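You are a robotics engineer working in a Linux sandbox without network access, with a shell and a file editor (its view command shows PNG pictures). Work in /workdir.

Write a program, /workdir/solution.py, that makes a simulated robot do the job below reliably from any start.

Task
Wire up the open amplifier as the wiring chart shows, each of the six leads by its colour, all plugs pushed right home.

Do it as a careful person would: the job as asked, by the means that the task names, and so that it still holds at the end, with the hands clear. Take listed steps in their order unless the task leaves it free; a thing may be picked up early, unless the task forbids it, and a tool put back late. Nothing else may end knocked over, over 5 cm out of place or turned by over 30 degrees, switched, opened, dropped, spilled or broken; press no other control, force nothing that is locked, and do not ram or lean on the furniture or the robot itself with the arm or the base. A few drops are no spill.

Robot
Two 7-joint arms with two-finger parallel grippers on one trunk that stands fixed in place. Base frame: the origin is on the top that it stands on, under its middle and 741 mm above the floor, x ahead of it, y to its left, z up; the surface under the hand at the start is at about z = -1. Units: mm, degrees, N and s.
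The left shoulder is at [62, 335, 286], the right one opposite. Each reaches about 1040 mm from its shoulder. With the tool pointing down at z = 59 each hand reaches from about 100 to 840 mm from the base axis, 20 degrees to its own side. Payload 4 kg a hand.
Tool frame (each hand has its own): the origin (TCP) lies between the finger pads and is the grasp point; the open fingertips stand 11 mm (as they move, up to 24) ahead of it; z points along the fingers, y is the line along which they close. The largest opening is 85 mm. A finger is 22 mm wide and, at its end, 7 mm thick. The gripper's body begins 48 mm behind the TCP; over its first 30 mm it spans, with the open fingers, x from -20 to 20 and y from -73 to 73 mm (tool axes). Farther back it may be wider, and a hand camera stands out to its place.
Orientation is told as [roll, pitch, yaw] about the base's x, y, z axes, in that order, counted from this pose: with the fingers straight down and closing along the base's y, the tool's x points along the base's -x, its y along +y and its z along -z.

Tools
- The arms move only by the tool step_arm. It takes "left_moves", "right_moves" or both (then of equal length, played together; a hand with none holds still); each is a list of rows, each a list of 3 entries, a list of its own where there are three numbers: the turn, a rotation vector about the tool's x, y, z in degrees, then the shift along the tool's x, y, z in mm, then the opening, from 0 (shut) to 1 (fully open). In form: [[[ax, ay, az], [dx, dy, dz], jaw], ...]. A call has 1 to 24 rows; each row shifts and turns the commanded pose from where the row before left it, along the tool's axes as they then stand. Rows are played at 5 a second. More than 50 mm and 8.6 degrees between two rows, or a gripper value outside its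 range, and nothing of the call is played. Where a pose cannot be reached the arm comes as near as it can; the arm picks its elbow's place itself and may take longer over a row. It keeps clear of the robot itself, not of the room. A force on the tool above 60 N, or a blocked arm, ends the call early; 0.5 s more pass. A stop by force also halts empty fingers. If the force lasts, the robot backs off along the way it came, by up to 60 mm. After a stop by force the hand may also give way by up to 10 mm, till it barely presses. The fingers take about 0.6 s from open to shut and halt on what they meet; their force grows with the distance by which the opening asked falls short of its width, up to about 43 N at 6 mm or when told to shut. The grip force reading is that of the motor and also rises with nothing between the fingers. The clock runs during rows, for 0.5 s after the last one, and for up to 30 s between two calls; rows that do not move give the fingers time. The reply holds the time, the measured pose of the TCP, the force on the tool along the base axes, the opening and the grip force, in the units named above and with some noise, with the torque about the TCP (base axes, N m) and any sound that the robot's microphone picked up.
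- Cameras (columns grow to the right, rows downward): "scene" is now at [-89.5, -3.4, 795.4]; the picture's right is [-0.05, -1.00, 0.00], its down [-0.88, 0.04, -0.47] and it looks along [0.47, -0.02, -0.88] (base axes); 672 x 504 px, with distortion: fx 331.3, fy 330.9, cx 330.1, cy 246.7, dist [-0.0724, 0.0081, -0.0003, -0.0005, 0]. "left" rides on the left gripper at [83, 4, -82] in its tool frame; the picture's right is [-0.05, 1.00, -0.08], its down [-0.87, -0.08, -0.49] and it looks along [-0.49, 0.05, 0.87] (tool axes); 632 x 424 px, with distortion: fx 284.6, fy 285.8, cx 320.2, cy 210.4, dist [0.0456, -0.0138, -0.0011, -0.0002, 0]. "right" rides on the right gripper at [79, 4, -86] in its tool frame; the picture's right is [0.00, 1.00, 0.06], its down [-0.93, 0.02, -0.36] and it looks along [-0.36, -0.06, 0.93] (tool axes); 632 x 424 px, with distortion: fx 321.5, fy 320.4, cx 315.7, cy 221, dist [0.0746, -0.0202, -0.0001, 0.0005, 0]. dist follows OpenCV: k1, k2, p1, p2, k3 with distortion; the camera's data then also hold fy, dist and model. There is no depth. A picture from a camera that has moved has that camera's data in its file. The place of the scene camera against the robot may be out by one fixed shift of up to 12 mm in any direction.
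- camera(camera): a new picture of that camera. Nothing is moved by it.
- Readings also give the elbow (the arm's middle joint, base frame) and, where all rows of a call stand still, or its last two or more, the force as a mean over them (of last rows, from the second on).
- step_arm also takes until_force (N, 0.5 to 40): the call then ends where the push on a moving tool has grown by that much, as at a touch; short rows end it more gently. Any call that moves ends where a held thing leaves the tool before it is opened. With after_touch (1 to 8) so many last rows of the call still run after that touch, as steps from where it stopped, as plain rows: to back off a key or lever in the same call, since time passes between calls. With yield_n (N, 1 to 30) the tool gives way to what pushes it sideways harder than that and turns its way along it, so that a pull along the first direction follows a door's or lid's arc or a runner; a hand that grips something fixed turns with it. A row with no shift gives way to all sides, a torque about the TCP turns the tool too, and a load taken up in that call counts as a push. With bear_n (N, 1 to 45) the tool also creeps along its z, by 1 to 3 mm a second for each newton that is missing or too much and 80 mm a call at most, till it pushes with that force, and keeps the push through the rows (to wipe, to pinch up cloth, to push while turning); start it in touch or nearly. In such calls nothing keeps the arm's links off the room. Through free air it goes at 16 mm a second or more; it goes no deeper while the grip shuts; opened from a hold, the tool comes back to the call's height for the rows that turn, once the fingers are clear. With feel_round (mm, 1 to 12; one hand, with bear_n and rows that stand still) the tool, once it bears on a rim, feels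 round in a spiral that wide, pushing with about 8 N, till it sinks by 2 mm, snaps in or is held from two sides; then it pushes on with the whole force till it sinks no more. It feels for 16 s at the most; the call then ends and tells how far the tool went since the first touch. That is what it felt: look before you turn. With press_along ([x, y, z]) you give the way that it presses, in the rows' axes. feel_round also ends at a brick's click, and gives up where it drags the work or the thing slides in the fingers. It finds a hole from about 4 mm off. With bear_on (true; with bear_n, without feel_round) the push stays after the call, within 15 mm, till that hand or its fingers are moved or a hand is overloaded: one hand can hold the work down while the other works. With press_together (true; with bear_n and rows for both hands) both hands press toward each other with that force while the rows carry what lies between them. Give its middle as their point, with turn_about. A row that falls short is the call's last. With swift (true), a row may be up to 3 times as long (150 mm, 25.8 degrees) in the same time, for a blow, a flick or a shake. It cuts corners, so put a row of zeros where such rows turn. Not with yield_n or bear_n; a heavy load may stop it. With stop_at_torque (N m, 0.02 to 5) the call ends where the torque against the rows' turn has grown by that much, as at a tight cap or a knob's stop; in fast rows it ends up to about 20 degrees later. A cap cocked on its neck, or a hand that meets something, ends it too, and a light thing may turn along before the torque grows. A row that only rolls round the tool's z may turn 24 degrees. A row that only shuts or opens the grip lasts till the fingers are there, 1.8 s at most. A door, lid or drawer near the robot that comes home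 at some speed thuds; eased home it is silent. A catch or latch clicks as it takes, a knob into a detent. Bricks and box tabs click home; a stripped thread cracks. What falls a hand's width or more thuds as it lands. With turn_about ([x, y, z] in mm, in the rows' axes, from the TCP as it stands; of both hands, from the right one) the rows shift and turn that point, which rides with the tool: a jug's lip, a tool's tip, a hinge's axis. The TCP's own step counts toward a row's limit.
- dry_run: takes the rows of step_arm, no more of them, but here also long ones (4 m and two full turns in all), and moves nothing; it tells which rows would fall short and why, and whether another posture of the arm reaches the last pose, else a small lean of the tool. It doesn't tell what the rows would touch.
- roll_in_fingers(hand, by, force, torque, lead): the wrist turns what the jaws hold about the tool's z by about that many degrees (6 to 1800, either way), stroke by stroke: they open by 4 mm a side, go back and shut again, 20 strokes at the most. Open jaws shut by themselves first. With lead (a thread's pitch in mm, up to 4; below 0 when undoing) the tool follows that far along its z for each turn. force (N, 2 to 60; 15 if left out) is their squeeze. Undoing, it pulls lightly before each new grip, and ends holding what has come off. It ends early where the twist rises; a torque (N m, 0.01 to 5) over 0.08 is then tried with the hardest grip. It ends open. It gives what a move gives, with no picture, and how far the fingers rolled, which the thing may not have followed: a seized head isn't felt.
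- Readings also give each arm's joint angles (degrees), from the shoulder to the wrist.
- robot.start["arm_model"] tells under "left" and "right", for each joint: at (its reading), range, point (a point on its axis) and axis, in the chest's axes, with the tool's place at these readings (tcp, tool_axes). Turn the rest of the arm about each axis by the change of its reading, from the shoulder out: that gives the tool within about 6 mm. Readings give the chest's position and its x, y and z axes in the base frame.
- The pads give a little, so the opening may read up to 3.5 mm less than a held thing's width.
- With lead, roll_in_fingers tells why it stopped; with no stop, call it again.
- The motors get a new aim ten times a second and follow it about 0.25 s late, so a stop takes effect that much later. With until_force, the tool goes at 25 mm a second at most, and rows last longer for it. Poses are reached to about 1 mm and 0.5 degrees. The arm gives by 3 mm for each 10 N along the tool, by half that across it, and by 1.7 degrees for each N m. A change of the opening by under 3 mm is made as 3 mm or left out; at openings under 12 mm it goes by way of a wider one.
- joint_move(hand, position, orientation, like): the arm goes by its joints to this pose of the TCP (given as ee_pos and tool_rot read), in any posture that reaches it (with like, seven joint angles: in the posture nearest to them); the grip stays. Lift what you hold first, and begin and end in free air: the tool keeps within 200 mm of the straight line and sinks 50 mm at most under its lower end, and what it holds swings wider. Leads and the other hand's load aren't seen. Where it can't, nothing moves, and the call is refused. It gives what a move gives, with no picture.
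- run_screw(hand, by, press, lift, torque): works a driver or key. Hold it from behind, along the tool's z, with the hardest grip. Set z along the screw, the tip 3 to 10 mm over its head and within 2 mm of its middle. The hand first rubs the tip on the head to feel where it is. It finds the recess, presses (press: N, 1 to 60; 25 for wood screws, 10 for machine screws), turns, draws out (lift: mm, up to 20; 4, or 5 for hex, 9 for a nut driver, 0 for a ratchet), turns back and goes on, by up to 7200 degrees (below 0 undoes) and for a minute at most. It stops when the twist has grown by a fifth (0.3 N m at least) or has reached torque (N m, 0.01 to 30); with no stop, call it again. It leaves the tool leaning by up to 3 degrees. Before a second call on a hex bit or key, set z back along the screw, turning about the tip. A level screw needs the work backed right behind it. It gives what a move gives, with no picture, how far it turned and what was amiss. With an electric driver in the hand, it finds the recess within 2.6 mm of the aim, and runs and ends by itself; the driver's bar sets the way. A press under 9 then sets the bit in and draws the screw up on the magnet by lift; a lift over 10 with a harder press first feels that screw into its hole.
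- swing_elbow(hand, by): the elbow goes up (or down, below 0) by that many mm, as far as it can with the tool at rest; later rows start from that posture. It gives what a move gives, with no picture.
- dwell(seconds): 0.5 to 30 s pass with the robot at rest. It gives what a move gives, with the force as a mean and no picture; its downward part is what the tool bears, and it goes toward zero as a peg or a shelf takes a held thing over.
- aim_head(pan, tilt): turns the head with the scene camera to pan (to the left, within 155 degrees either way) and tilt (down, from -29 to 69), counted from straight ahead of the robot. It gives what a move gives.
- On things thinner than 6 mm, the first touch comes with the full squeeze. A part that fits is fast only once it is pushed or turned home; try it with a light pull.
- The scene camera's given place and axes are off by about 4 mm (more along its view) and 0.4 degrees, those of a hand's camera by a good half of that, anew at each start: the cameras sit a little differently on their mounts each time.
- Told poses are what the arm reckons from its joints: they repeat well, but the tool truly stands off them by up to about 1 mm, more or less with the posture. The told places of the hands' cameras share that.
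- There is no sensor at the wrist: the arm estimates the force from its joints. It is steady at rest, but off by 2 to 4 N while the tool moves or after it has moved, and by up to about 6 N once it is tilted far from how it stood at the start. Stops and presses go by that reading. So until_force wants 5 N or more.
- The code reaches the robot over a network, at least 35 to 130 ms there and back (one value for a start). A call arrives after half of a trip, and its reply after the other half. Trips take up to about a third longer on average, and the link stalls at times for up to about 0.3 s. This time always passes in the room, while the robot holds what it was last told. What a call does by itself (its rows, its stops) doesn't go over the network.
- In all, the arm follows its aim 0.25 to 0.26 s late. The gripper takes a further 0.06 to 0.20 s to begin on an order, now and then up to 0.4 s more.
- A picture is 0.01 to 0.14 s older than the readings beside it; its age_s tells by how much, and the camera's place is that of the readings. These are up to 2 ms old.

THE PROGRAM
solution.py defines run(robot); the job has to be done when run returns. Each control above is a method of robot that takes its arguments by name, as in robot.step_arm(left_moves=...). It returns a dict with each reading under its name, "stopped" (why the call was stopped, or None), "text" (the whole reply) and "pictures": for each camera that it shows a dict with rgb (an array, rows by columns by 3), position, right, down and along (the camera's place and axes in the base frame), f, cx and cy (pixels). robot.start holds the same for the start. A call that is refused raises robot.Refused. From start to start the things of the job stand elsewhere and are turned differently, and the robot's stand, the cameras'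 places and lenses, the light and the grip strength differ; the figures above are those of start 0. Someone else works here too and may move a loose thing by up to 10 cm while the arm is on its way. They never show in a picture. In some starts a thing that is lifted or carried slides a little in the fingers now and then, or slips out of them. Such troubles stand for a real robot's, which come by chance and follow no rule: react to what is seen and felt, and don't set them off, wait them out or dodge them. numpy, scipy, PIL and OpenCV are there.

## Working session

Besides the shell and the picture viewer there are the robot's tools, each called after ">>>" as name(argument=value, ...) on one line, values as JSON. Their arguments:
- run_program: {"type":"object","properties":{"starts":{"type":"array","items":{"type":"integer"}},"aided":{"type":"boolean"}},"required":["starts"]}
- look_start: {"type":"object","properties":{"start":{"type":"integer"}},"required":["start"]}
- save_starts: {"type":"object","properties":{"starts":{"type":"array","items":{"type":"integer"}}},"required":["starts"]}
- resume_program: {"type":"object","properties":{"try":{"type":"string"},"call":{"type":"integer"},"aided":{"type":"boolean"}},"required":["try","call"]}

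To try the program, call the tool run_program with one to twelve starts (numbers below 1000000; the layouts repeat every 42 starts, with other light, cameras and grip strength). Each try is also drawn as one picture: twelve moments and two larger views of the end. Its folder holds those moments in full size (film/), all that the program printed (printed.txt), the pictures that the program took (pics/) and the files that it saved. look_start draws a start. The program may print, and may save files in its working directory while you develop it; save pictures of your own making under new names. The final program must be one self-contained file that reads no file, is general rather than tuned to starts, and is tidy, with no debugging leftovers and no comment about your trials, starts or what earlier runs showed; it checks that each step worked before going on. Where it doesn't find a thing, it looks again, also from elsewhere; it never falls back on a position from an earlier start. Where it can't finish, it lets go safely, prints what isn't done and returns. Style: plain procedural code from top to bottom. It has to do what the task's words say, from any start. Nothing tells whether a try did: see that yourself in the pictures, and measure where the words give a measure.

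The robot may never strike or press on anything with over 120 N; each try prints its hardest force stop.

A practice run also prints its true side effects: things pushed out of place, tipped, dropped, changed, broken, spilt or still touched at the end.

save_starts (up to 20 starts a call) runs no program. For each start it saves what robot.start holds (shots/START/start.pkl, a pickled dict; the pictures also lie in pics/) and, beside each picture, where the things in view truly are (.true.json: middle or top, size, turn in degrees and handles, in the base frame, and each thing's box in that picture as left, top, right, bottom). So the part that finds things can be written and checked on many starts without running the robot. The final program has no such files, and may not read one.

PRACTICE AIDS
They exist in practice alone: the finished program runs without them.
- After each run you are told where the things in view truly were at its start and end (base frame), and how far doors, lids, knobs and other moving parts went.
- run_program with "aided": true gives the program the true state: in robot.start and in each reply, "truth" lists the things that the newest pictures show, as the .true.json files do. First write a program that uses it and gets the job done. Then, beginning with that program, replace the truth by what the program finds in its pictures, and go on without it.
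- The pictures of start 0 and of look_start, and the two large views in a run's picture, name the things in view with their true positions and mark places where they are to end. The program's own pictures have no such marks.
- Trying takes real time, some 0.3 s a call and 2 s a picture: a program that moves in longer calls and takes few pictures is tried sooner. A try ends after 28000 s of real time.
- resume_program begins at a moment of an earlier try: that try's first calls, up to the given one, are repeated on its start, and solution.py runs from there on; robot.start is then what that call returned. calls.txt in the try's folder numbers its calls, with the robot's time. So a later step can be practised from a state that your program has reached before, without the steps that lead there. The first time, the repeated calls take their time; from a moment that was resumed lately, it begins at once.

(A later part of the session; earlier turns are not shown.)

```bash
cd /workdir && cat src/50_job.py
```

```text
# ---------------------------------------------------------------- handling the plugs

# Where the pin is tried, from the expected middle of the hole: (toward the hand, along the line of the fingers).
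PROBES = ((0, 0), (2.6, 0), (-2.6, 0), (1.3, 2.3), (-1.3, -2.3), (1.3, -2.3), (-1.3, 2.3),
          (5.2, 0), (-5.2, 0), (0, 4.6), (0, -4.6))
# The hardest push with a pinched plug, which would slide between the pads, and on a plug's back end.
GRIP_PUSH, SHOULDER_PUSH = 16.0, 35.0
# A plug that leans in its hole jams, so a push on its back end is tried from these offsets toward the hand.
WIGGLES = (0.0, 3.5, -3.0)
WIDEST_GAP = 1.6
PAD_CORNER = np.array([PAD_HALF_WIDTH, 0.0, FINGERTIP])
# A plug that stands in a socket can be taken this much deeper than one on the bench.
DEEPER = 4.0


def holds(hand, back=GRIP_BACK):
    return abs(W.reading[hand + "_finger_gap"] - opening(back, 0)) < 1.7


def let_go(hand):
    set_gap(hand, opening())
    withdraw(hand)


def forget_lead(colour, last_seen):
    """Takes a lead that has been carried off out of the maps, and notes where to look for it."""
    W.ground[W.ground == ground_code(colour)] = BARE
    W.plugs = [plug for plug in W.plugs if plug.colour != colour]
    W.last_seen[colour] = last_seen


def close_on(hand, p, R):
    """Comes down to a pose at the bench and shuts the fingers, unless they meet something on the way."""
    on_the_bench = tip_height(p, R) < 1.8
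    if come_down(hand, p, R, (28, 15)):
        follow(hand, [(p - 5 * UP * on_the_bench, R)], 4.0, until_force=6)
        short = measured_pose(hand)[0][2] - p[2]
        if short < 2.5:
            shift(hand, UP * (0.8 if on_the_bench else -short))
            set_gap(hand, 0.0)


def take_up(pick):
    """Closes the fingers on a plug that lies on the bench.  Gives the place of its face in the tool's frame, or None."""
    hand = pick.hand
    W.tried_grips.append((hand, grip_point(pick.plug, pick.back), pick.lean))
    p, R = pick_pose(grip_point(pick.plug, pick.back), pick.plug.axis, pick.lean, pick.flip)
    set_gap(hand, opening())
    plug = go_to(hand, stand_off(p, R), R) and refine_plug([take(hand)], pick.plug, 6)
    if not plug:
        W.plugs = [plug for plug in W.plugs if plug is not pick.plug]
        W.last_seen[pick.plug.colour] = middle_of(pick.plug)
        return None
    if pick.gap < W.gap[hand]:
        set_gap(hand, pick.gap)
    close_on(hand, *pick_pose(grip_point(plug, pick.back), plug.axis, pick.lean, pick.flip))
    if holds(hand, pick.back):
        p, R = measured_pose(hand)
        return (plug.face - p) @ R * [1, 0, 1]
    let_go(hand)
    return None


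def put_down(hand, p, R):
    follow(hand, [(p - 3 * UP, R)], 4.0, until_force=6)
    let_go(hand)


def move_plug(move):
    """Lays a plug in a better place."""
    hand, face = move.hand, take_up(move)
    if face is None:
        return
    p, R = measured_pose(hand)
    for end_p, end_R, end_q in move.onward:
        here, there = p + R @ face, end_p + end_R @ face
        stations = ((here, 0), (here + 25 * UP, 0), (here + 50 * UP, 0.1), (there + 50 * UP, 1), (there + 10 * UP, 1))
        poses = plan_carry(hand, face, stations, end_q, end_R)
        if poses:
            passed = feel_along(hand, poses)
            if passed < len(poses):
                follow(hand, poses[passed::-1], 25.0)
                end_p, end_R = p, R
            W.last_seen[move.plug.colour] = end_p
            return put_down(hand, end_p, end_R)
    let_go(hand)


def drag_lead(colour, drag):
    """Draws a lead over the bench by its cord."""
    hand, p, R = drag.hand, drag.p, drag.R
    W.tried_grips.append((hand, drag.point, 0.0))
    set_gap(hand, opening())
    if go_to(hand, stand_off(p, R), R):
        close_on(hand, p, R)
        if W.gap[hand] == 0 and W.reading[hand + "_finger_gap"] > 0.7:
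            feel_along(hand, [(p + 14 * UP + share * drag.pull, R) for share in np.linspace(0, 1, 9)])
            forget_lead(colour, measured_pose(hand)[0] - 70 * unit(drag.pull))
        let_go(hand)


def route_to_socket(here, option, lead_in):
    """The stations of a plug's face from where it is to a point over its socket.

    The first plug of a lead goes so high that the other one hangs clear, covering the distance lead_in as it rises.
    It keeps that plug outside the case, sets it down at the landing and tows it in from there.
    """
    top = socket_top(option.socket)
    if option.landing is None:
        return ((here, 0), (here + 20 * UP, 0), (at_height(0.85 * here + 0.15 * top, top[2] + 65), 0.25),
                (at_height(0.5 * here + 0.5 * top, top[2] + 85), 0.85), (top + 10 * option.side + 62 * UP, 1))
    hang, way = top + option.landing, unit(option.landing)
    corners = []
    if off_case(np.linspace(here, hang, 30)[4:-4]).min() == 0 and off_case(here) > 0:
        corners = [from_amp((-CASE_HALF[0] - 45, np.clip(to_amp(end)[1], -CASE_HALF[1] - 30, CASE_HALF[1] + 30)), 0)
                   for end in (here, hang)]
    plan = at_height([here] + corners + [hang], 0.0)
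    plan[0] += lead_in * unit(at_height(W.amp_middle, 0.0) - plan[0])
    under = cells(np.linspace(plan[:-1], plan[1:], 30))
    plan[:, 2] = W.bench + HANG_LENGTH * W.scale + np.clip(np.maximum(W.heights[2][under], W.loops[under]).max(), 30, 130)
    gone = np.r_[0, np.cumsum(norm(np.diff(plan, axis=0)))]
    return ([(here, 0), (here + 40 * UP, 0)] + list(zip(plan, 0.3 + 0.5 * gone / gone[-1]))
            + [(at_height(hang, W.bench + 0.85 * HANG_LENGTH * W.scale), 0.93), (hang - 30 * way + TOW_HEIGHT * UP, 1),
               (top + 15 * way + TOW_HEIGHT * UP, 1)])


def plan_delivery(hand, face, options):
    """The first of some deliveries that the arm can make from where it holds a plug, with its poses; or None."""
    p, R = measured_pose(hand)
    for option in options[:6] + options[6:40:3]:
        for lead_in in (0, 70):
            option.poses = plan_carry(hand, face, route_to_socket(p + R @ face, option, lead_in), option.q, option.R)
            if option.poses:
                return option
    return None


def sight_socket(sightings, socket):
    """The top of a socket as the hand's camera has seen it from close by."""
    def misses(x):
        return np.concatenate([x / 2.0] + [(hole_misses(view, holes, x) / [[0.35 if hole[0] == socket else 1.2]
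                                                                           for hole in holes]).ravel()
                                           for view, holes in sightings if holes])

    return socket_top(socket) + least_squares(misses, np.zeros(3), loss="soft_l1", f_scale=2.0).x


def level(hand):
    return measured_pose(hand)[0][2]


def touch_down(hand, most):
    """Goes down until the hand bears lightly on something, by so many millimetres at the most.  Gives its level."""
    shift(hand, -most * UP, 1.5, until_force=6)
    shift(hand, -2 * UP)
    return level(hand)


def bear_on(hand, spot, force):
    """One small step toward a downward force.  The hand keeps over a spot, unless that takes a great sideways force.
    Gives the force reached."""
    load = force_on(hand) - W.idle_force
    strain = max(norm(load[:2]) - 6 - load[2] / 4, 0) * unit(load[:2])
    sideways = 0.7 * (spot - measured_pose(hand)[0])[:2] + 0.4 * strain
    moved = shift(hand, at_height(sideways, -np.clip((force - load[2]) / 2.2, -12, 0.9 + force / 25)))
    return force_on(hand)[2] - W.idle_force[2] if moved else force


def bear_down(hand, spot, most, lowest):
    """Pushes down until a force or a level is reached, or a snap has come."""
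    for _ in range(24):
        if "snap" in W.sounds or level(hand) < lowest or bear_on(hand, spot, most + 3) > most:
            break


def ease_off(hand, spot, force=0.0):
    for _ in range(5):
        if bear_on(hand, spot, force) < force + 4 and norm((spot - measured_pose(hand)[0])[:2]) < 1.2:
            break


def press(hand, most, lowest, offsets=(0.0,)):
    """Pushes on a plug whose pin is in its hole, from one offset after another.  Follows a snap up with a firm push.
    Then eases off, and tells whether it has snapped."""
    start = measured_pose(hand)[0]
    for offset in offsets:
        if np.any(offset) and "snap" not in W.sounds and level(hand) > lowest:
            ease_off(hand, start + offset, 12)
        bear_down(hand, start + offset, most, lowest)
    snapped = heard("snap")
    if snapped:
        bear_down(hand, measured_pose(hand)[0], min(most - 2, 24), lowest - 3)
    ease_off(hand, measured_pose(hand)[0])
    return snapped or heard("snap")


def feel_for_hole(hand, face, option):
    """Sets the pin of the held plug into a socket's hole, where it sinks lower than on the flat beside it.
    Gives the socket's top and the place that the hand will have when the plug is home; or None."""
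    socket, R = option.socket, option.R
    pin = W.scale * (13 if socket in JACK_SOCKETS else 9) * UP
    sightings = []
    for aside, rise in ((0, 22), (5, 12)):
        view = take(hand)
        sightings.append((view, find_holes(view, 7)))
        top = sight_socket(sightings, socket)
        touch = top + pin - R @ face
        if not come_down(hand, touch + aside * R[:, 1], R, (rise,)):
            return None
    if not any(holes for _, holes in sightings):
        return None
    heard("snap")
    flat = touch_down(hand, 16)
    for along, across in PROBES if -7 < flat - touch[2] < 10 else ():
        aside = along * option.side + across * R[:, 1]
        spot = at_height(touch + aside, flat)
        in_place = shift(hand, 9 * UP) and come_down(hand, spot, R, (4, 2.5))
        W.idle_force = force_on(hand)
        if not (in_place and come_down(hand, spot, R, (-3.5,)) and holds(hand)):
            return None
        if level(hand) < flat - 0.7:
            bear_down(hand, spot, 12, flat - 2.8)
        if level(hand) < flat - 2.8:
            return top + aside / 2, spot - pin
        flat = max(flat, level(hand) - 0.3)
    return None


def press_shoulder(hand, top, option, wiggles):
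    """Pushes on the back end of a plug that stands in its socket, with the pads' corners on both sides of the cord.
    That gives more force than the grip does.  Tells whether it has snapped."""
    home = top + PLUG_BODY * W.scale * UP - option.R @ PAD_CORNER + (min(option.lean, 55) - 52) / 10 * option.side
    set_gap(hand, opening())
    if not come_down(hand, home, option.R, (17, 13, 10)):
        return False
    W.idle_force = force_on(hand)
    set_gap(hand, 5.5)
    return touch_down(hand, 14) > home[2] - 3 and press(hand, SHOULDER_PUSH, home[2] - 3.5, np.outer(wiggles, option.side))


def take_standing(hand, top, grip):
    """Closes the open fingers on a plug that stands in a socket."""
    p, R = seated_pose(top - DEEPER * grip.side, grip.side, grip.lean)
    if follow(hand, [(p - 12 * R[:, 2] + 4 * UP, R)], 16.0) and follow(hand, [(p, R)], until_force=9):
        set_gap(hand, 0.0)
    return holds(hand)


def pull_out(hand):
    """Draws a plug up out of its socket, and tells whether it is still in the fingers."""
    clear = level(hand) + 24
    for _ in range(3):
        if level(hand) < clear - 6:
            shift(hand, (clear - level(hand)) * UP, 3.0)
    return holds(hand)


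def push_home(hand, colour, face, option):
    """Pushes a plug into its socket until it has snapped and no gap shows under it.  Failing that, takes it out again."""
    found = feel_for_hole(hand, face, option)
    if found is None:
        return False
    top, home = found
    snapped = press(hand, GRIP_PUSH, home[2])
    if snapped and gap_under_plug(take(hand), colour, top) < WIDEST_GAP:
        return True
    astray = measured_pose(hand)[0] - home
    if not snapped and (astray[2] < -2 or norm(astray[:2]) > 4):
        return False
    snapped |= press_shoulder(hand, top, option, WIGGLES[:1] if snapped else WIGGLES)
    if snapped:
        W.pressed_twice.append(option.socket)
        if gap_under_plug(take(hand), colour, top) < WIDEST_GAP or W.pressed_twice.count(option.socket) > 3:
            return True
    set_gap(hand, opening())
    return take_standing(hand, top + 2 * UP, option) and not pull_out(hand)


def stand_aside(hand, colour, face, mate):
    """Brings an upright plug down to a free spot of the bench, with the lead's other plug a little way ahead of the hand."""
    p, R = measured_pose(hand)
    ways, heights = grid(WAYS, (16, 30, 50, 90)).reshape(-1, 2).T
    spots = at_height(mate + 80 * heading(ways), W.bench + heights)
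    cost = (np.minimum(rate_poses(hand, spots - R @ face, np.tile(R, (len(spots), 1, 1)), opening())[1], 50) + heights / 8
            + ground_cost(colour, spots[:, None] + 25 * heading(WAYS)) + np.maximum(80 - off_case(spots), 0) / 8
            + np.maximum(ROOMY_FROM - spots[:, 0], 0) / 25 + 8 * np.maximum(heading(ways) @ R[:, 2], 0))
    end = spots[cost.argmin()] - R @ face
    for on_way in list(at_height([p, mate - R @ face, end], p[2] + 45)) + [end]:
        feel_along(hand, [(on_way, R)])


def deliver(hand, colour, face, option):
    """Takes a held plug to a socket, pushes it home and lets go.  Failing that, lays it on the bench."""
    p, R = measured_pose(hand)
    first = option.landing is not None
    mate = socket_top(option.socket) + (170 * unit(option.landing) if first else 0)
    passed = feel_along(hand, option.poses)
    arrived = passed == len(option.poses)
    if arrived and holds(hand) and push_home(hand, colour, face, option):
        W.seated[option.socket] = colour
        W.tried_landings += [(option.socket, option.landing)] * first
        update_heights()
        forget_lead(colour, mate)
    elif not holds(hand):
        forget_lead(colour, mate)
    else:
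        W.tried_sides.append((hand, option.socket, option.side))
        if arrived and first:
            stand_aside(hand, colour, face, mate)
            forget_lead(colour, mate)
        else:
            way_back = [(measured_pose(hand)[0] + 24 * UP, option.R)] * arrived + option.poses[:max(passed - 1, 1)][::-1]
            if feel_along(hand, way_back) == len(way_back):
                return put_down(hand, p, R)
    let_go(hand)


def plug_in(pick):
    face = take_up(pick)
    if face is not None:
        option = plan_delivery(pick.hand, face, pick.onward)
        if option:
            deliver(pick.hand, pick.plug.colour, face, option)
        else:
            let_go(pick.hand)


def replug(colour, pull):
    """Pulls out the one seated plug of a lead and delivers it anew, which lays the other plug on the bench again."""
    hand, socket = pull.hand, pull.socket
    W.tried_sides.append((hand, socket, pull.side))
    p, R = seated_pose(socket_top(socket), pull.side, pull.lean)
    set_gap(hand, opening())
    if not go_to(hand, stand_off(p, R), R):
        return
    view = take(hand)
    top = sight_socket([(view, find_holes(view, 7))], socket)
    del W.seated[socket]
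    update_heights()
    if take_standing(hand, top, pull):
        p, R = measured_pose(hand)
        face = (top - p) @ R * [1, 0, 1]
        option = plan_delivery(hand, face, pull.onward)
        if option and pull_out(hand):
            return deliver(hand, colour, face, option)
    W.seated[socket] = colour
    update_heights()
    let_go(hand)


# ---------------------------------------------------------------- keeping track

# Places on the bench, in the amplifier's measure, from which the leads are looked for.
LOOKOUTS = (((60, -290), "right"), ((-130, -270), "right"), ((-210, -70), "right"),
            ((-210, 70), "left"), ((-130, 270), "left"), ((70, 290), "left"))


def working_hand():
    return max(HANDS, key=lambda hand: np.abs(joints(hand) - rest_posture(hand)).max())


def look_down(hand, point, distance):
    return go_and_look(hand, point, distance) or go_and_look(other(hand), point, distance)


def search_amp():
    """Looks round for the amplifier with the head, the arms out of the way."""
    for hand in HANDS:
        rest(hand)
    for pan in (0, 25, -25):
        order(W.robot.aim_head, pan=pan, tilt=60)
        if spot_amp(take("scene")):
            return True
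    return False


def inspect_amp():
    """Follows the amplifier if it has been moved, and strikes off the plugs that are no longer in their sockets."""
    view = look_down(working_hand(), from_amp((-20, 0), 70), 300)
    if view and 3 * len(find_holes(view, 6)) < len(SOCKETS) - len(W.seated):
        middle, yaw = W.amp_middle, W.amp_yaw
        if (spot_amp(view) or search_amp()) and norm(W.amp_middle - middle) + 100 * abs(W.amp_yaw - yaw) > 12:
            update_heights()
            view = look_down(view.camera, from_amp((-20, 0), 70), 300) or view
        else:
            W.amp_middle, W.amp_yaw = middle, yaw
        for search in (16, 5):
            holes = find_holes(view, search)
            if holes:
                fit_amp([(view, holes)], False)
    for socket, _, _ in find_holes(view, 4, list(W.seated)) if view else []:
        forget_lead(W.seated.pop(socket), socket_top(socket))
    update_heights()


def next_step(colour):
    """Takes a fresh look at a lead's loose plugs, from one place after another, until they are all measured or there is
    a good way to go on.  Gives the best thing to do, or None."""
    guess = best_pick(colour, deliveries(colour)) if loose_plugs(colour) and colour not in W.last_seen else None
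    spots = [middle_of(plug) for plug in sorted(loose_plugs(colour), key=lambda plug: not guess or plug is not guess.plug)]
    if len(spots) == 2 and norm(spots[0] - spots[1]) < 130:
        spots = [np.mean(spots, 0)]
    if colour in W.last_seen:
        spots.insert(0, W.last_seen.pop(colour))
    close = [(guess.hand if guess else working_hand(), on_bench(spot), far) for far in (230, 350) for spot in spots]
    wide = [(who, from_amp(place, PLUG_RADIUS), 340) for place, who in LOOKOUTS]
    wide.sort(key=lambda look: norm(look[1] - (spots + [socket_top(W.wiring[colour][0])])[0]))
    step = None
    for look in close + wide[:3 if anchor_of(colour) is not None else None]:
        views = [look_down(*look)]
        if not views[0]:
            continue
        survey(views[0])
        update_heights()
        fresh = [plug for plug in loose_plugs(colour) if plug.view is views[0]]
        measured = list(filter(None, [measure_plug(views[0].camera, plug, views) for plug in fresh]))
        W.plugs = [plug for plug in W.plugs if all(plug is not old for old in fresh)] + measured
        if measured:
            second_try = step is not None
            step, effort = best_step(colour)
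            if effort < 13 or len(measured) == len(open_sockets(colour)) or second_try:
                return step
    return best_step(colour)[0]


def wire_lead(colour):
    """Works on one lead until it is done, or for as long as there is something to try."""
    for _ in range(10):
        step = next_step(colour) if open_sockets(colour) else None
        if step is None:
            return
        if step.kind == "move":
            move_plug(step)
        elif step.kind == "drag":
            drag_lead(colour, step)
        elif step.kind == "pick":
            plug_in(step)
            inspect_amp()
        else:
            replug(colour, step)
            inspect_amp()


# ---------------------------------------------------------------- the job

def set_up(robot):
    vars(W).clear()
    W.robot, W.reading, W.sounds, W.random = robot, robot.start, "", np.random.default_rng(0)
    W.arm = {hand: arm_model(robot.start, hand) for hand in HANDS}
    W.gap = dict.fromkeys(HANDS, FULL_GAP)
    W.camera_fix = {camera: np.zeros(6) for camera in HANDS + ("scene",)}
    W.white = dict.fromkeys(HANDS, np.array([1.05, 1.03, 0.92]))
    W.camera_mount = {hand: (robot.start["pictures"][hand]["position"] - measured_pose(hand)[0]) @ measured_pose(hand)[1]
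                      for hand in HANDS}
    W.scale, W.bench, W.wiring, W.seated = 1.0, -3.0, None, {}
    W.plugs, W.last_seen, W.tried_grips, W.tried_sides, W.tried_landings, W.pressed_twice = [], {}, [], [], [], []
    W.heights, W.loops = [np.full(MAP_XY.shape[:2], 200.0)] * 3, np.zeros(MAP_XY.shape[:2])
    W.clutter = np.zeros(MAP_XY.shape[:2], bool)
    W.ground = np.full(MAP_XY.shape[:2], UNSEEN, np.int8)


def study_bench():
    """Measures the amplifier with both hands' cameras, reads the chart and maps the leads."""
    if not (spot_amp(as_view("scene", W.robot.start["pictures"]["scene"])) or search_amp()):
        return False
    W.chart = SimpleNamespace(foot=W.amp_middle + [125, 0], yaw=0.0, scale=1.5, lean=np.radians(30))
    update_heights()
    sightings, views = [], []
    for hand in HANDS:
        way = 1 if hand == "left" else -1
        colours = []
        for across, distance, yaw in ((0, 300, 0), (-60 * way, 240, way * np.pi / 2), (60 * way, 240, -way * np.pi / 2)):
            view = go_and_look(hand, from_amp((-20, across), SOCKET_HEIGHT + 5), distance, (0, -across / 120, -1), yaw)
            for search in (20, 5):
                holes = find_holes(view, search) if view else []
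                if len(holes) > 3:
                    fit_amp(sightings + [(view, holes)], True)
            if len(holes) > 3:
                sightings.append((view, holes))
                colours += [hole[2] / hole[2].mean() for hole in holes]
                W.white[hand] = np.median(colours, 0)
        update_heights()
        for sideways in (0, 0.4, -0.4):
            if W.wiring is None:
                view = go_and_look(hand, at_height(W.amp_middle + [110, 0], W.bench + 150), 290, (1, sideways, -0.8), 0)
                score, chart = spot_chart(view) if view else (0, None)
                if score > 0.6:
                    W.chart, W.wiring = chart, read_chart(view, chart)
                    update_heights()
        views += [go_and_look(hand, from_amp(place, 30), 320) for place, who in LOOKOUTS if who == hand]
    for view in filter(None, views):
        survey(view)
    update_heights()
    return len(sightings) > 1 and W.wiring is not None


def wiring_turn(colour):
    """The leads are wired from the middle of the case outward, so that the hand need not reach across finished ones."""
    back, left = SOCKETS[list(W.wiring[colour])].mean(0)
    return abs(left) - 0.8 * back


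def run(robot):
    set_up(robot)
    if not study_bench():
        print("Not done: the amplifier or its wiring chart could not be made out; no lead is plugged in.")
        return
    for _ in range(3):
        for colour in sorted(W.wiring, key=wiring_turn):
            wire_lead(colour)
    for hand in HANDS:
        rest(hand)
    for colour in W.wiring:
        for socket in open_sockets(colour):
            print(f"Not done: the {colour} lead is not plugged into {SOCKET_NAMES[socket]}.")
```

```bash
cd /workdir && cat src/30_see.py
```

```text
# ---------------------------------------------------------------- pictures

# The middle of what a hand's camera sees past the fingers, in the tool's axes.
SIGHT = unit([-0.21, 0.0, 1.0])


def as_view(camera, told):
    view = SimpleNamespace(camera=camera, rgb=np.asarray(told["rgb"], np.float32), place=np.array(told["position"]),
                           axes=np.array([told["right"], told["down"], told["along"]]),
                           focal=np.array([told["f"], told.get("fy", told["f"])]),
                           centre=np.array([told["cx"], told["cy"]]), dist=told.get("dist", np.zeros(5)))
    view.free = np.ones(view.rgb.shape[:2], np.uint8)
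    if camera in HANDS:
        p, R = measured_pose(camera)
        half = W.reading[camera + "_finger_gap"] / 2
        tip = FINGERTIP - 12 * (2 * half / FULL_GAP) ** 2
        pad = box_points((-12, 12), (half - 0.5, half + 10), (tip - 38, tip + 1), 99)
        knuckle = box_points((-18, 18), (half + 2, half + 26), (tip - 56, tip - 40), 99)
        link = np.vstack([knuckle, box_points((-19, 19), (14, 58 + half / 2), (-62, -56), 99)])
        for part in (pad, np.vstack([pad[pad[:, 2] < 0], knuckle]), link):
            for way in (1, -1):
                outline = project(view, p + (part * [1, way, 1]) @ R.T)
                cv2.fillConvexPoly(view.free, cv2.convexHull(np.rint(outline).astype(np.int32)), 0)
    return view


def take(camera):
    return as_view(camera, W.robot.camera(camera=camera)["pictures"][camera])


def project(view, points):
    """Pixels of base-frame points, with what is known of the error in the camera's mounting taken out."""
    fix = W.camera_fix[view.camera]
    seen = ((points - view.place) @ view.axes.T - fix[:3]) @ Rotation.from_rotvec(fix[3:]).as_matrix()
    x, y = np.moveaxis(np.clip(seen[..., :2] / np.maximum(seen[..., 2:], 1e-3), -1.6, 1.6), -1, 0)
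    k1, k2, p1, p2, k3 = view.dist
    r2 = x * x + y * y
    radial = 1 + r2 * (k1 + r2 * (k2 + r2 * k3))
    return view.centre + view.focal * np.stack([x * radial + 2 * p1 * x * y + p2 * (r2 + 2 * x * x),
                                                y * radial + p1 * (r2 + 2 * y * y) + 2 * p2 * x * y], -1)


def sample(view, points):
    """The colours at a sheet of points, and which of the points are in the picture and not behind the fingers."""
    pixels = project(view, points).astype(np.float32)
    return (cv2.remap(view.rgb, pixels, None, cv2.INTER_LINEAR, borderMode=cv2.BORDER_REPLICATE),
            cv2.remap(view.free, pixels, None, cv2.INTER_NEAREST) > 0)


def in_sight(eye, points):
    """Whether nothing that is known to stand on the bench lies between low points and an eye."""
    ray = eye - points
    clear = np.ones(ray.shape[:-1], bool)
    for rise in (0, 12, 24, 32, 52, 100, 170, 260):
        on_ray = points + ray * np.minimum(rise / ray[..., 2:], 1)
        clear &= W.heights[0][cells(on_ray)] < on_ray[..., 2] - W.bench + (-4 if rise else 1)
    return clear


def go_and_look(hand, target, distance, sight=-UP, yaw=None):
    """A picture of a point, taken as nearly as may be along the given line of sight and with the given yaw."""
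    g = grid(np.radians(np.arange(0, 360, 20)), (-0.5, -0.25, 0, 0.25, 0.5), (-0.5, -0.25, 0, 0.25, 0.5), (1, 1.25))
    g = g.reshape(-1, 4)
    level = turn(UP, g[:, 0]) @ TOOL_DOWN
    along = unit(unit(sight) + at_height(g[:, 1:3], 0.0))
    spin = np.cross(level @ SIGHT, along)
    R = Rotation.from_rotvec(unit(spin) * np.arcsin(norm(spin))[:, None]).as_matrix() @ level
    eye = target - distance * g[:, 3:] * along
    p = eye - R @ W.camera_mount[hand]
    q, cost = postures(hand, p, R)
    tips, body, loops = hand_clearance(hand, p, R, FULL_GAP)
    cost += np.where((np.minimum(tips, body) > 35) & (loops > 10) & in_sight(eye, target), 0, np.inf)
    cost += 4 * norm(g[:, 1:3]) + 4 * g[:, 3] + np.abs(q - joints(hand)).max(-1) / 90
    if yaw is not None:
        cost -= 3 * np.cos(g[:, 0] - yaw)
    for i in np.argsort(cost)[:8]:
        if np.isfinite(cost[i]) and go_to(hand, p[i], R[i]):
            if W.gap[hand] < FULL_GAP:
                set_gap(hand, FULL_GAP)
            return take(hand)
    return None


# ---------------------------------------------------------------- the amplifier and its chart

def features(rgb):
    """Two colour differences and the local contrast: what stays the same under any light."""
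    log = np.log(rgb.astype(np.float32) + 12)
    light = 0.6 * log.mean(-1)
    return np.dstack([log[..., 0] - log[..., 1], log[..., 2] - log[..., 1], light - cv2.blur(light, (15, 15))])


def drawing(xy, as_chart):
    """How the amplifier, or its drawing on the chart, looks at nominal places."""
    rgb = np.full(xy.shape[:-1] + (3,), 240 if as_chart else 120, np.float32)
    if as_chart:
        rgb[in_box(xy, CASE_PARTS[0][0])] = 205
    for box, colour in BOARDS:
        rgb[in_box(xy, box)] = 0.45 * np.array(colour) + 125 if as_chart else colour
    if not as_chart:
        rgb[np.abs(xy[..., None, :] - SOCKETS).max(-1).min(-1) < 9] = (190, 190, 175)
    return features(cv2.GaussianBlur(rgb, (0, 0), 1.5))


def spot_amp(view):
    """Finds the amplifier roughly by the pattern of its boards."""
    xy = grid(np.arange(-40, 760, 3), np.arange(-600, 900, 3))
    seen = features(sample(view, at_height(xy, W.bench + 32))[0])
    patch = grid(np.arange(-180, 181, 3), np.arange(-180, 181, 3))
    finds = []
    for yaw in np.radians(np.arange(-45, 46, 3)):
        local = patch @ turn(UP, yaw)[:2, :2]
        mask = in_box(local, CASE_PARTS[0][0], -7).astype(np.float32)
        match = np.nan_to_num(cv2.matchTemplate(seen, drawing(local, False), cv2.TM_CCOEFF_NORMED, mask=mask),
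                              posinf=0, neginf=0)
        finds.append((match.max(), yaw, xy[np.unravel_index(match.argmax(), match.shape)] + 180))
    score, yaw, middle = max(finds, key=lambda find: find[0])
    if score > 0.55:
        W.amp_yaw, W.amp_middle = yaw, middle
    return score > 0.55


def find_holes(view, search, sockets=None):
    """The empty sockets that the picture shows near where they are expected: numbers, pixels and colours."""
    step = 0.4
    span = step * np.arange(-round((search + 7.2) / step), round((search + 7.2) / step) + 1)
    radius = norm(grid(np.arange(-18, 19), np.arange(-18, 19))) * step
    holes = []
    for socket in set(range(len(SOCKETS))) - set(W.seated) if sockets is None else sockets:
        rgb, free = sample(view, from_amp(SOCKETS[socket] + grid(span, span), SOCKET_HEIGHT))
        pattern = np.clip(radius - (2.3 if socket in JACK_SOCKETS else 3.25), -0.6, 0.6).astype(np.float32)
        match = cv2.matchTemplate(rgb.min(-1), pattern, cv2.TM_CCOEFF_NORMED)
        i, j = np.unravel_index(match.argmax(), match.shape)
        if match[i, j] < 0.8 or min(i, j) == 0 or max(i, j) == len(match) - 1 or not free[i:i + 37, j:j + 37].all():
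            continue
        fine = [(a - c) / (2 * (a + c - 2 * b)) for a, b, c in (match[i - 1:i + 2, j], match[i, j - 1:j + 2])]
        place = SOCKETS[socket] + span[[i + 18, j + 18]] + step * np.array(fine)
        holes.append((socket, project(view, from_amp(place, SOCKET_HEIGHT)),
                      np.median(rgb[i:i + 37, j:j + 37][radius > 5], 0)))
    return holes


def hole_misses(view, holes, offset):
    return project(view, socket_top([hole[0] for hole in holes]) + offset) - [hole[1] for hole in holes]


def fit_amp(sightings, calibrate):
    """Fits the amplifier's place to the holes seen in pictures.

    With calibrate, also its size, the bench's height and the errors in the mounting of the hands' cameras.
    """
    before = np.r_[W.amp_middle, 150 * W.amp_yaw, W.bench]
    spread = np.array([2.0, 2.0, 3.5, 0.004, 0.004, 0.004])

    def misses(x):
        W.amp_middle, W.amp_yaw = x[:2], x[2] / 150
        if calibrate:
            W.bench, W.scale = x[3], 1 + 0.06 * x[4]
            W.camera_fix.update(zip(HANDS, x[5:17].reshape(2, 6) * spread))
        return np.vstack([hole_misses(*seen, 0.5 * offset) for seen, offset in zip(sightings, x[17:].reshape(-1, 3))])

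    fit = least_squares(lambda x: np.r_[misses(x).ravel() / 0.15, (x[:4] - before) / 20, x[4:]],
                        np.r_[before, np.zeros(13 + 3 * len(sightings))], loss="soft_l1", f_scale=2.0)
    return np.median(norm(misses(fit.x)))


def chart_points(xy, chart):
    slope = np.sin(chart.lean) * heading(chart.yaw) + np.cos(chart.lean) * UP
    return at_height(chart.foot, W.bench) + chart.scale * ((xy[..., :1] - CHART_SHEET[0]) * slope
                                                           + xy[..., 1:] * heading(chart.yaw + np.pi / 2))


def spot_chart(view):
    """Finds how the chart stands behind the amplifier."""
    xy = grid(np.arange(-99, 106, 3), np.arange(-168, 169, 3))

    def plain(image):
        return unit((image - image.mean((0, 1))).ravel())

    def chart_of(x):
        return SimpleNamespace(foot=x[:2], yaw=x[2] / 200, scale=x[3] / 150, lean=x[4] / 200)

    def misses(x, blur):
        rgb = sample(view, chart_points(xy, chart_of(x)))[0]
        return np.r_[plain(features(cv2.GaussianBlur(rgb, (0, 0), blur))) - wanted, (x[3:] - (183, 105)) / 400]

    wanted = plain(drawing(xy, True))
    guesses = grid(W.amp_middle[0] + np.arange(90, 290, 20), W.amp_middle[1] + np.arange(-120, 121, 24),
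                   [0], [183], [105]).reshape(-1, 5)
    fits = []
    for x in sorted(guesses, key=lambda x: norm(misses(x, 4)))[:3]:
        for blur in (3, 1.5):
            x = least_squares(lambda y: misses(y - 1000, blur), x + 1000, diff_step=1e-3, max_nfev=25).x - 1000
        fits.append((1 - norm(misses(x, 1.5)) ** 2 / 2, chart_of(x)))
    return max(fits, key=lambda fit: fit[0])


def read_chart(view, chart):
    """The two sockets of each colour, by the dots on the chart; None if any of them is in doubt."""
    rgb, free = sample(view, chart_points(SOCKETS[:, None] + grid((-2, 0, 2), (-2, 0, 2)).reshape(-1, 2), chart))
    unlike = norm(tint(view, np.median(rgb, 1))[:, None] - np.repeat(list(TINTS.values()), 2, 0))
    sockets, slots = linear_sum_assignment(unlike)
    if not free.all() or (unlike[sockets, slots] > unlike.min(1) + 0.03).any():
        return None
    return {colour: tuple(sockets[slots // 2 == k].tolist()) for k, colour in enumerate(TINTS)}


# ---------------------------------------------------------------- the leads

TINTS = {"white": (-0.01, -0.01), "yellow": (0.195, 0.24), "red": (0.44, 0.02), "green": (-0.2, 0.2),
         "blue": (-0.24, -0.23), "purple": (0.005, -0.195)}
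BENCH_TINT = np.array([-0.045, 0.012])
# What a cell of the ground map holds; the leads' colours count up from 1.
UNSEEN, FOREIGN, BARE = -2, -1, 0


def ground_code(colour):
    return 1 + list(TINTS).index(colour)


def tint(view, rgb):
    """Colours without their brightness, against the cream of the sockets."""
    balanced = rgb / W.white[view.camera] + 1
    return balanced @ np.array([[1, 0], [-0.5, 0.866], [-0.5, -0.866]]) / balanced.sum(-1, keepdims=True)


def likeness(view, rgb, free, colour, step):
    """For each point of a sheet, from 0 to 1, whether it has a lead's colour."""
    if colour == "white":
        light = (rgb / W.white[view.camera]).min(-1)
        filled = np.where(free, light, np.median(light[free]) if free.any() else 0)
        around = cv2.medianBlur(np.clip(filled, 1, 255).astype(np.uint8), 2 * int(30 / step) + 1)
        strength = (light / around - 1) / 0.7
        astray = norm(tint(view, rgb) - TINTS[colour]) / 0.055
    else:
        seen, wanted = tint(view, rgb) - BENCH_TINT, TINTS[colour] - BENCH_TINT
        strength = seen @ wanted / (wanted @ wanted)
        astray = norm(seen - strength[..., None] * wanted) / (0.035 + 0.12 * norm(seen))
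    return (np.clip((strength - 0.25) / 0.4, 0, 1) * np.clip((1.4 - astray) / 0.4, 0, 1) * free).astype(np.float32)


def paler_than_bench(view, rgb, free, points):
    """From 0 to 1, whether points lack the green of the bench behind them, as a white plug does even in the shade."""
    ray = points - view.place
    free = free & (W.heights[1][cells(view.place + ray * (W.bench - view.place[2]) / ray[..., 2:])] == 0)
    tints, light = tint(view, cv2.GaussianBlur(rgb, (0, 0), 1)), rgb.mean(-1)
    green = free & (norm(tints - BENCH_TINT) < np.minimum(norm(tints - TINTS["white"]), 0.04))
    if green.sum() < 500:
        return np.zeros(free.shape)
    bench = np.median(tints[green], 0)
    wanted = TINTS["white"] - bench
    pale = np.clip(((tints - bench) @ wanted / (wanted @ wanted) - 0.4) / 0.4, 0, 1)
    return pale * (free & (norm(tints - TINTS["white"]) < 0.05) & (light > 0.5 * np.median(light[green])))


def plug_points(face, axis, places):
    """Points given as (along the axis from the face, to the left) on plugs that lie flat."""
    return face[..., None, :] + W.scale * (places[:, :1] * axis[..., None, :]
                                           + places[:, 1:] * np.cross(UP, axis)[..., None, :])


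def find_plugs(colour, share, corner):
    """The plugs in a top view with one point to the millimetre: a body with a sleeve and a cord at one end."""
    thick = cv2.filter2D(share, -1, disc(4) / disc(4).sum())
    near_cord = cv2.dilate(share, disc(3))
    parts = ((share, (-22, -17, -12, -7, -3), (-4.5, 0, 4.5), 1.0), (share, (-27, -29, -31), (-1.5, 1.5), 0.5),
             (near_cord, (-36, -40, -44), (0,), 0.3), (share, (-22, -17, -12, -7, -3), (-9, 9), -0.7),
             (share, (3, 5), (-5.5, 5.5), -0.4), (share, (-29, -32), (-6.5, 6.5), -0.3), (share, (5, 16), (0,), -0.2))
    middles = 2 * np.argwhere(thick[::2, ::2] > 0.75)
    if not 0 < len(middles) < 4000:
        return []
    axis = heading(np.radians(np.arange(0, 360, 7.5)))
    face = at_height(middles, 0.0)[:, None] + PLUG_BODY / 2 * W.scale * axis
    means = []
    for image, along, across, _ in parts:
        points = plug_points(face, axis, grid(along, across).reshape(-1, 2))
        means.append(ndimage.map_coordinates(image, [points[..., 0], points[..., 1]], order=1).mean(-1))
    score = sum(mean * part[3] for mean, part in zip(means, parts)) * (means[0] > 0.7) * (means[1] > 0.4)
    plugs = []
    while score.max() > 1.15:
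        i, j = np.unravel_index(score.argmax(), score.shape)
        plugs.append(SimpleNamespace(colour=colour, face=corner + face[i, j], axis=axis[j], score=score[i, j]))
        score[segment_distance(middles, face[i, j, :2], (face[i, j] - 30 * axis[j])[:2]) < 9] = 0
    return plugs


def opened(mask, radius):
    """What is left of a mask where a disc of so many cells' radius fits into it."""
    return cv2.morphologyEx(mask.astype(np.uint8), cv2.MORPH_OPEN, disc(radius)) > 0


def survey(view):
    """Enters what a picture shows of the bench in the maps and in the list of loose plugs."""
    low, high = cells(view.place - 340), cells(view.place + 340)
    window = np.s_[low[0]:high[0], low[1]:high[1]]
    level = W.bench + PLUG_RADIUS * W.scale
    coarse = at_height(MAP_XY[window], level)
    seen = sample(view, coarse)[1] & (unit(view.place - coarse)[..., 2] > 0.64) & (off_case(coarse) < 330)
    seen &= in_sight(view.place, coarse) | W.clutter[window]
    if not seen.any():
        return
    fine = coarse[0, 0] + at_height(grid(*(np.arange(2 * size) for size in seen.shape)), 0.0)
    rgb, free = sample(view, fine)
    free &= np.kron(ndimage.binary_dilation(seen, iterations=2), np.ones((2, 2), bool))
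    tints = tint(view, cv2.blur(rgb, (5, 5))[::2, ::2])
    bench = np.median(np.vstack([tints[seen & (norm(tints - BENCH_TINT) < 0.035)], BENCH_TINT]), 0)
    off_bench = cv2.medianBlur(norm(tints - bench).astype(np.float32), 5)
    unknown = ((W.heights[0][window] == 0) | W.clutter[window]) & free[::2, ::2]
    wide = opened(ndimage.binary_fill_holes(opened(off_bench > 0.03, 2) & unknown), 8)
    things, _ = ndimage.label(wide)
    mere_loop = np.bincount(things.ravel(), off_bench.ravel() < 0.02) > 0.25 * np.bincount(things.ravel())
    wide = cv2.dilate((wide & ~mere_loop[things]).astype(np.uint8), disc(3)) > 0
    ground = np.where(off_bench < 0.03, BARE, FOREIGN)
    plugs = []
    for colour in TINTS:
        share = likeness(view, rgb, free, colour, 1.0)
        pieces, _ = ndimage.label(share > 0.3, np.ones((3, 3)))
        ground[((np.bincount(pieces.ravel()) > 40)[pieces] & (pieces > 0))[::2, ::2] & ~wide] = ground_code(colour)
        for plug in find_plugs(colour, share, coarse[0, 0]):
            distance = norm(coarse - plug.face + 12 * plug.axis)
            alone = not wide[distance < 8].any() and (off_bench[distance < 35] < 0.03).mean() > 0.3
            if (alone or plug.score > 1.68) and (colour != "white" or seen[distance < 7].all()):
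                plug.view = view
                plugs.append(plug)
    W.ground[window][seen] = ground[seen]
    whole = np.zeros_like(W.clutter)
    whole[window] = ndimage.binary_erosion(seen, iterations=3)
    kept = [old for old in W.plugs if not whole[cells([old.face, old.face - 35 * old.axis])].all()
            and all(norm(old.face - new.face) > 9 for new in plugs)]
    W.plugs = kept + plugs
    gaudy = ndimage.binary_fill_holes(opened(wide & (off_bench > 0.13), 2))
    for plug in W.plugs:
        gaudy &= norm(coarse - middle_of(plug)) > 32
    W.clutter[window][seen] = (gaudy & (off_case(coarse) > 60))[seen]


def middle_of(plug):
    return plug.face - PLUG_BODY / 2 * W.scale * plug.axis


def sight_plug(view, plug, search):
    """Fits a plug's outline to a picture.  Gives the eye, the ray to the plug's middle and the normal of the plane
    in which its axis is seen, or None if the picture shows no such plug there."""
    ray = unit(middle_of(plug) - view.place)
    left = unit(np.cross(plug.axis, ray))
    slant = abs(ray @ plug.axis) / norm(np.cross(ray, plug.axis))
    places = grid(np.arange(-40, 36, 0.5), np.arange(-32, 32, 0.5))
    points = middle_of(plug) + W.scale * places @ [plug.axis, left]
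    rgb, free = sample(view, points)
    used = free & in_box(places, (-20, 16, -9, 9), search)
    if slant > 1.5 or used.sum() < 1500:
        return None
    share = likeness(view, rgb, free, plug.colour, 0.5)
    if plug.colour == "white":
        share = np.maximum(share, paler_than_bench(view, rgb, free, points))
    share, places = share[used], places[used]

    def outline(x, every=1):
        along, across = ((places[::every] - x[:2]) @ turn(UP, x[2] / 20)[:2, :2]).T
        bulge = slant * np.sqrt(np.maximum(PLUG_RADIUS ** 2 - across ** 2, 0))
        body = np.maximum(np.abs(across) - PLUG_RADIUS, np.abs(along) - PLUG_BODY / 2 - bulge)
        tail = np.abs(across) - np.interp(-along - PLUG_BODY / 2, (0, PLUG_SLEEVE, 9, 12, 14), (4, 2.8, 1.5, 1.5, -2))
        return 1 / (1 + np.exp(np.minimum(body, np.maximum(tail, along)) / 0.45))

    guesses = grid(range(-6, 7, 3), np.linspace(-search, search, 7), np.linspace(-search, search, 5)).reshape(-1, 3)
    guess = min(guesses, key=lambda x: norm(outline(x, 3) - share[::3]) ** 2 + 0.3 * x @ x)
    x = least_squares(lambda x: outline(x) - share, guess + 0.1, loss="soft_l1", f_scale=0.3).x
    if outline(x).sum() < 1330 or outline(x) @ share < 0.6 * outline(x).sum():
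        return None
    ray = unit(middle_of(plug) + W.scale * x[:2] @ [plug.axis, left] - view.place)
    return view.place, ray, unit(np.cross(heading(x[2] / 20)[:2] @ [plug.axis, left], ray))


def refine_plug(views, plug, search=5):
    """A plug as some pictures show it, or None.  Its tilt and height are kept where the pictures don't tell them."""
    sights = [sight for sight in (sight_plug(view, plug, search) for view in views) if sight]
    if not sights:
        return None
    eyes, rays, normals = map(np.array, zip(*sights))
    before = np.r_[middle_of(plug), np.arctan2(plug.axis[1], plug.axis[0]), np.arcsin(plug.axis[2])]

    def axis_of(x):
        return np.cos(x[4]) * heading(x[3]) + np.sin(x[4]) * UP

    x = least_squares(lambda x: np.r_[np.cross(rays, x[:3] - eyes).ravel(), 50 * normals @ axis_of(x),
                                      (x - before) * (0, 0, 0.08, 0, 3)], before).x
    return SimpleNamespace(colour=plug.colour, face=x[:3] + PLUG_BODY / 2 * W.scale * axis_of(x), axis=axis_of(x),
                           score=plug.score, view=plug.view, parallax=norm(normals[:, None] - normals).max())


def resting_height(tilt):
    """How high the middle of a plug is while its front edge is on the bench."""
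    return W.bench + W.scale * (PLUG_BODY / 2 * np.abs(np.sin(tilt)) + PLUG_RADIUS * np.cos(tilt))


def measure_plug(hand, plug, views):
    """Looks at a plug from its sides, since its cord may hold it aslant.  Adds new pictures to the given ones."""
    left = unit(np.cross(UP, plug.axis))
    left *= np.sign(left @ (views[0].place - plug.face)) or 1
    found = None
    for sight in (None, 0.8 * left - UP, -0.8 * left - UP):
        if sight is not None:
            views += filter(None, [go_and_look(hand, middle_of(plug), 210, sight)])
        found = refine_plug(views, plug, 11)
        found = found and refine_plug(views, found)
        if found and found.parallax > 0.45:
            break
    if not found or found.parallax < 0.25:
        return found and refine_plug(views[:1], plug)
    middle, tilt = middle_of(found), np.arcsin(found.axis[2])
    if -0.05 < tilt < 0.1:
        found.axis, tilt = unit(found.axis * [1, 1, 0]), 0.0
    if middle[2] < resting_height(tilt) + 8 or not tilt:
        middle[2] = resting_height(tilt)
    found.face = middle + PLUG_BODY / 2 * W.scale * found.axis
    return found


def gap_under_plug(view, colour, top):
    """How far above a socket's top the plug that stands in it ends, as seen from low down.
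    Below that its pin shows, which is greyer than a coloured plug and darker than a white one."""
    toward = unit((view.place - top) * [1, 1, 0])
    heights = np.arange(10, -1.7, -0.2)
    front = top + PLUG_RADIUS * W.scale * turn(UP, np.linspace(-0.25, 0.25, 7)) @ toward + heights[:, None, None] * UP
    rgb = sample(view, front)[0].mean(1) + 10
    own = np.log(rgb.mean(1)) if colour == "white" else 3 * tint(view, rgb) @ unit(TINTS[colour])
    falls = own[:-6] - own[6:]
    return heights[3 + falls.argmax()] if falls.max() > 0.1 else 0.0
```

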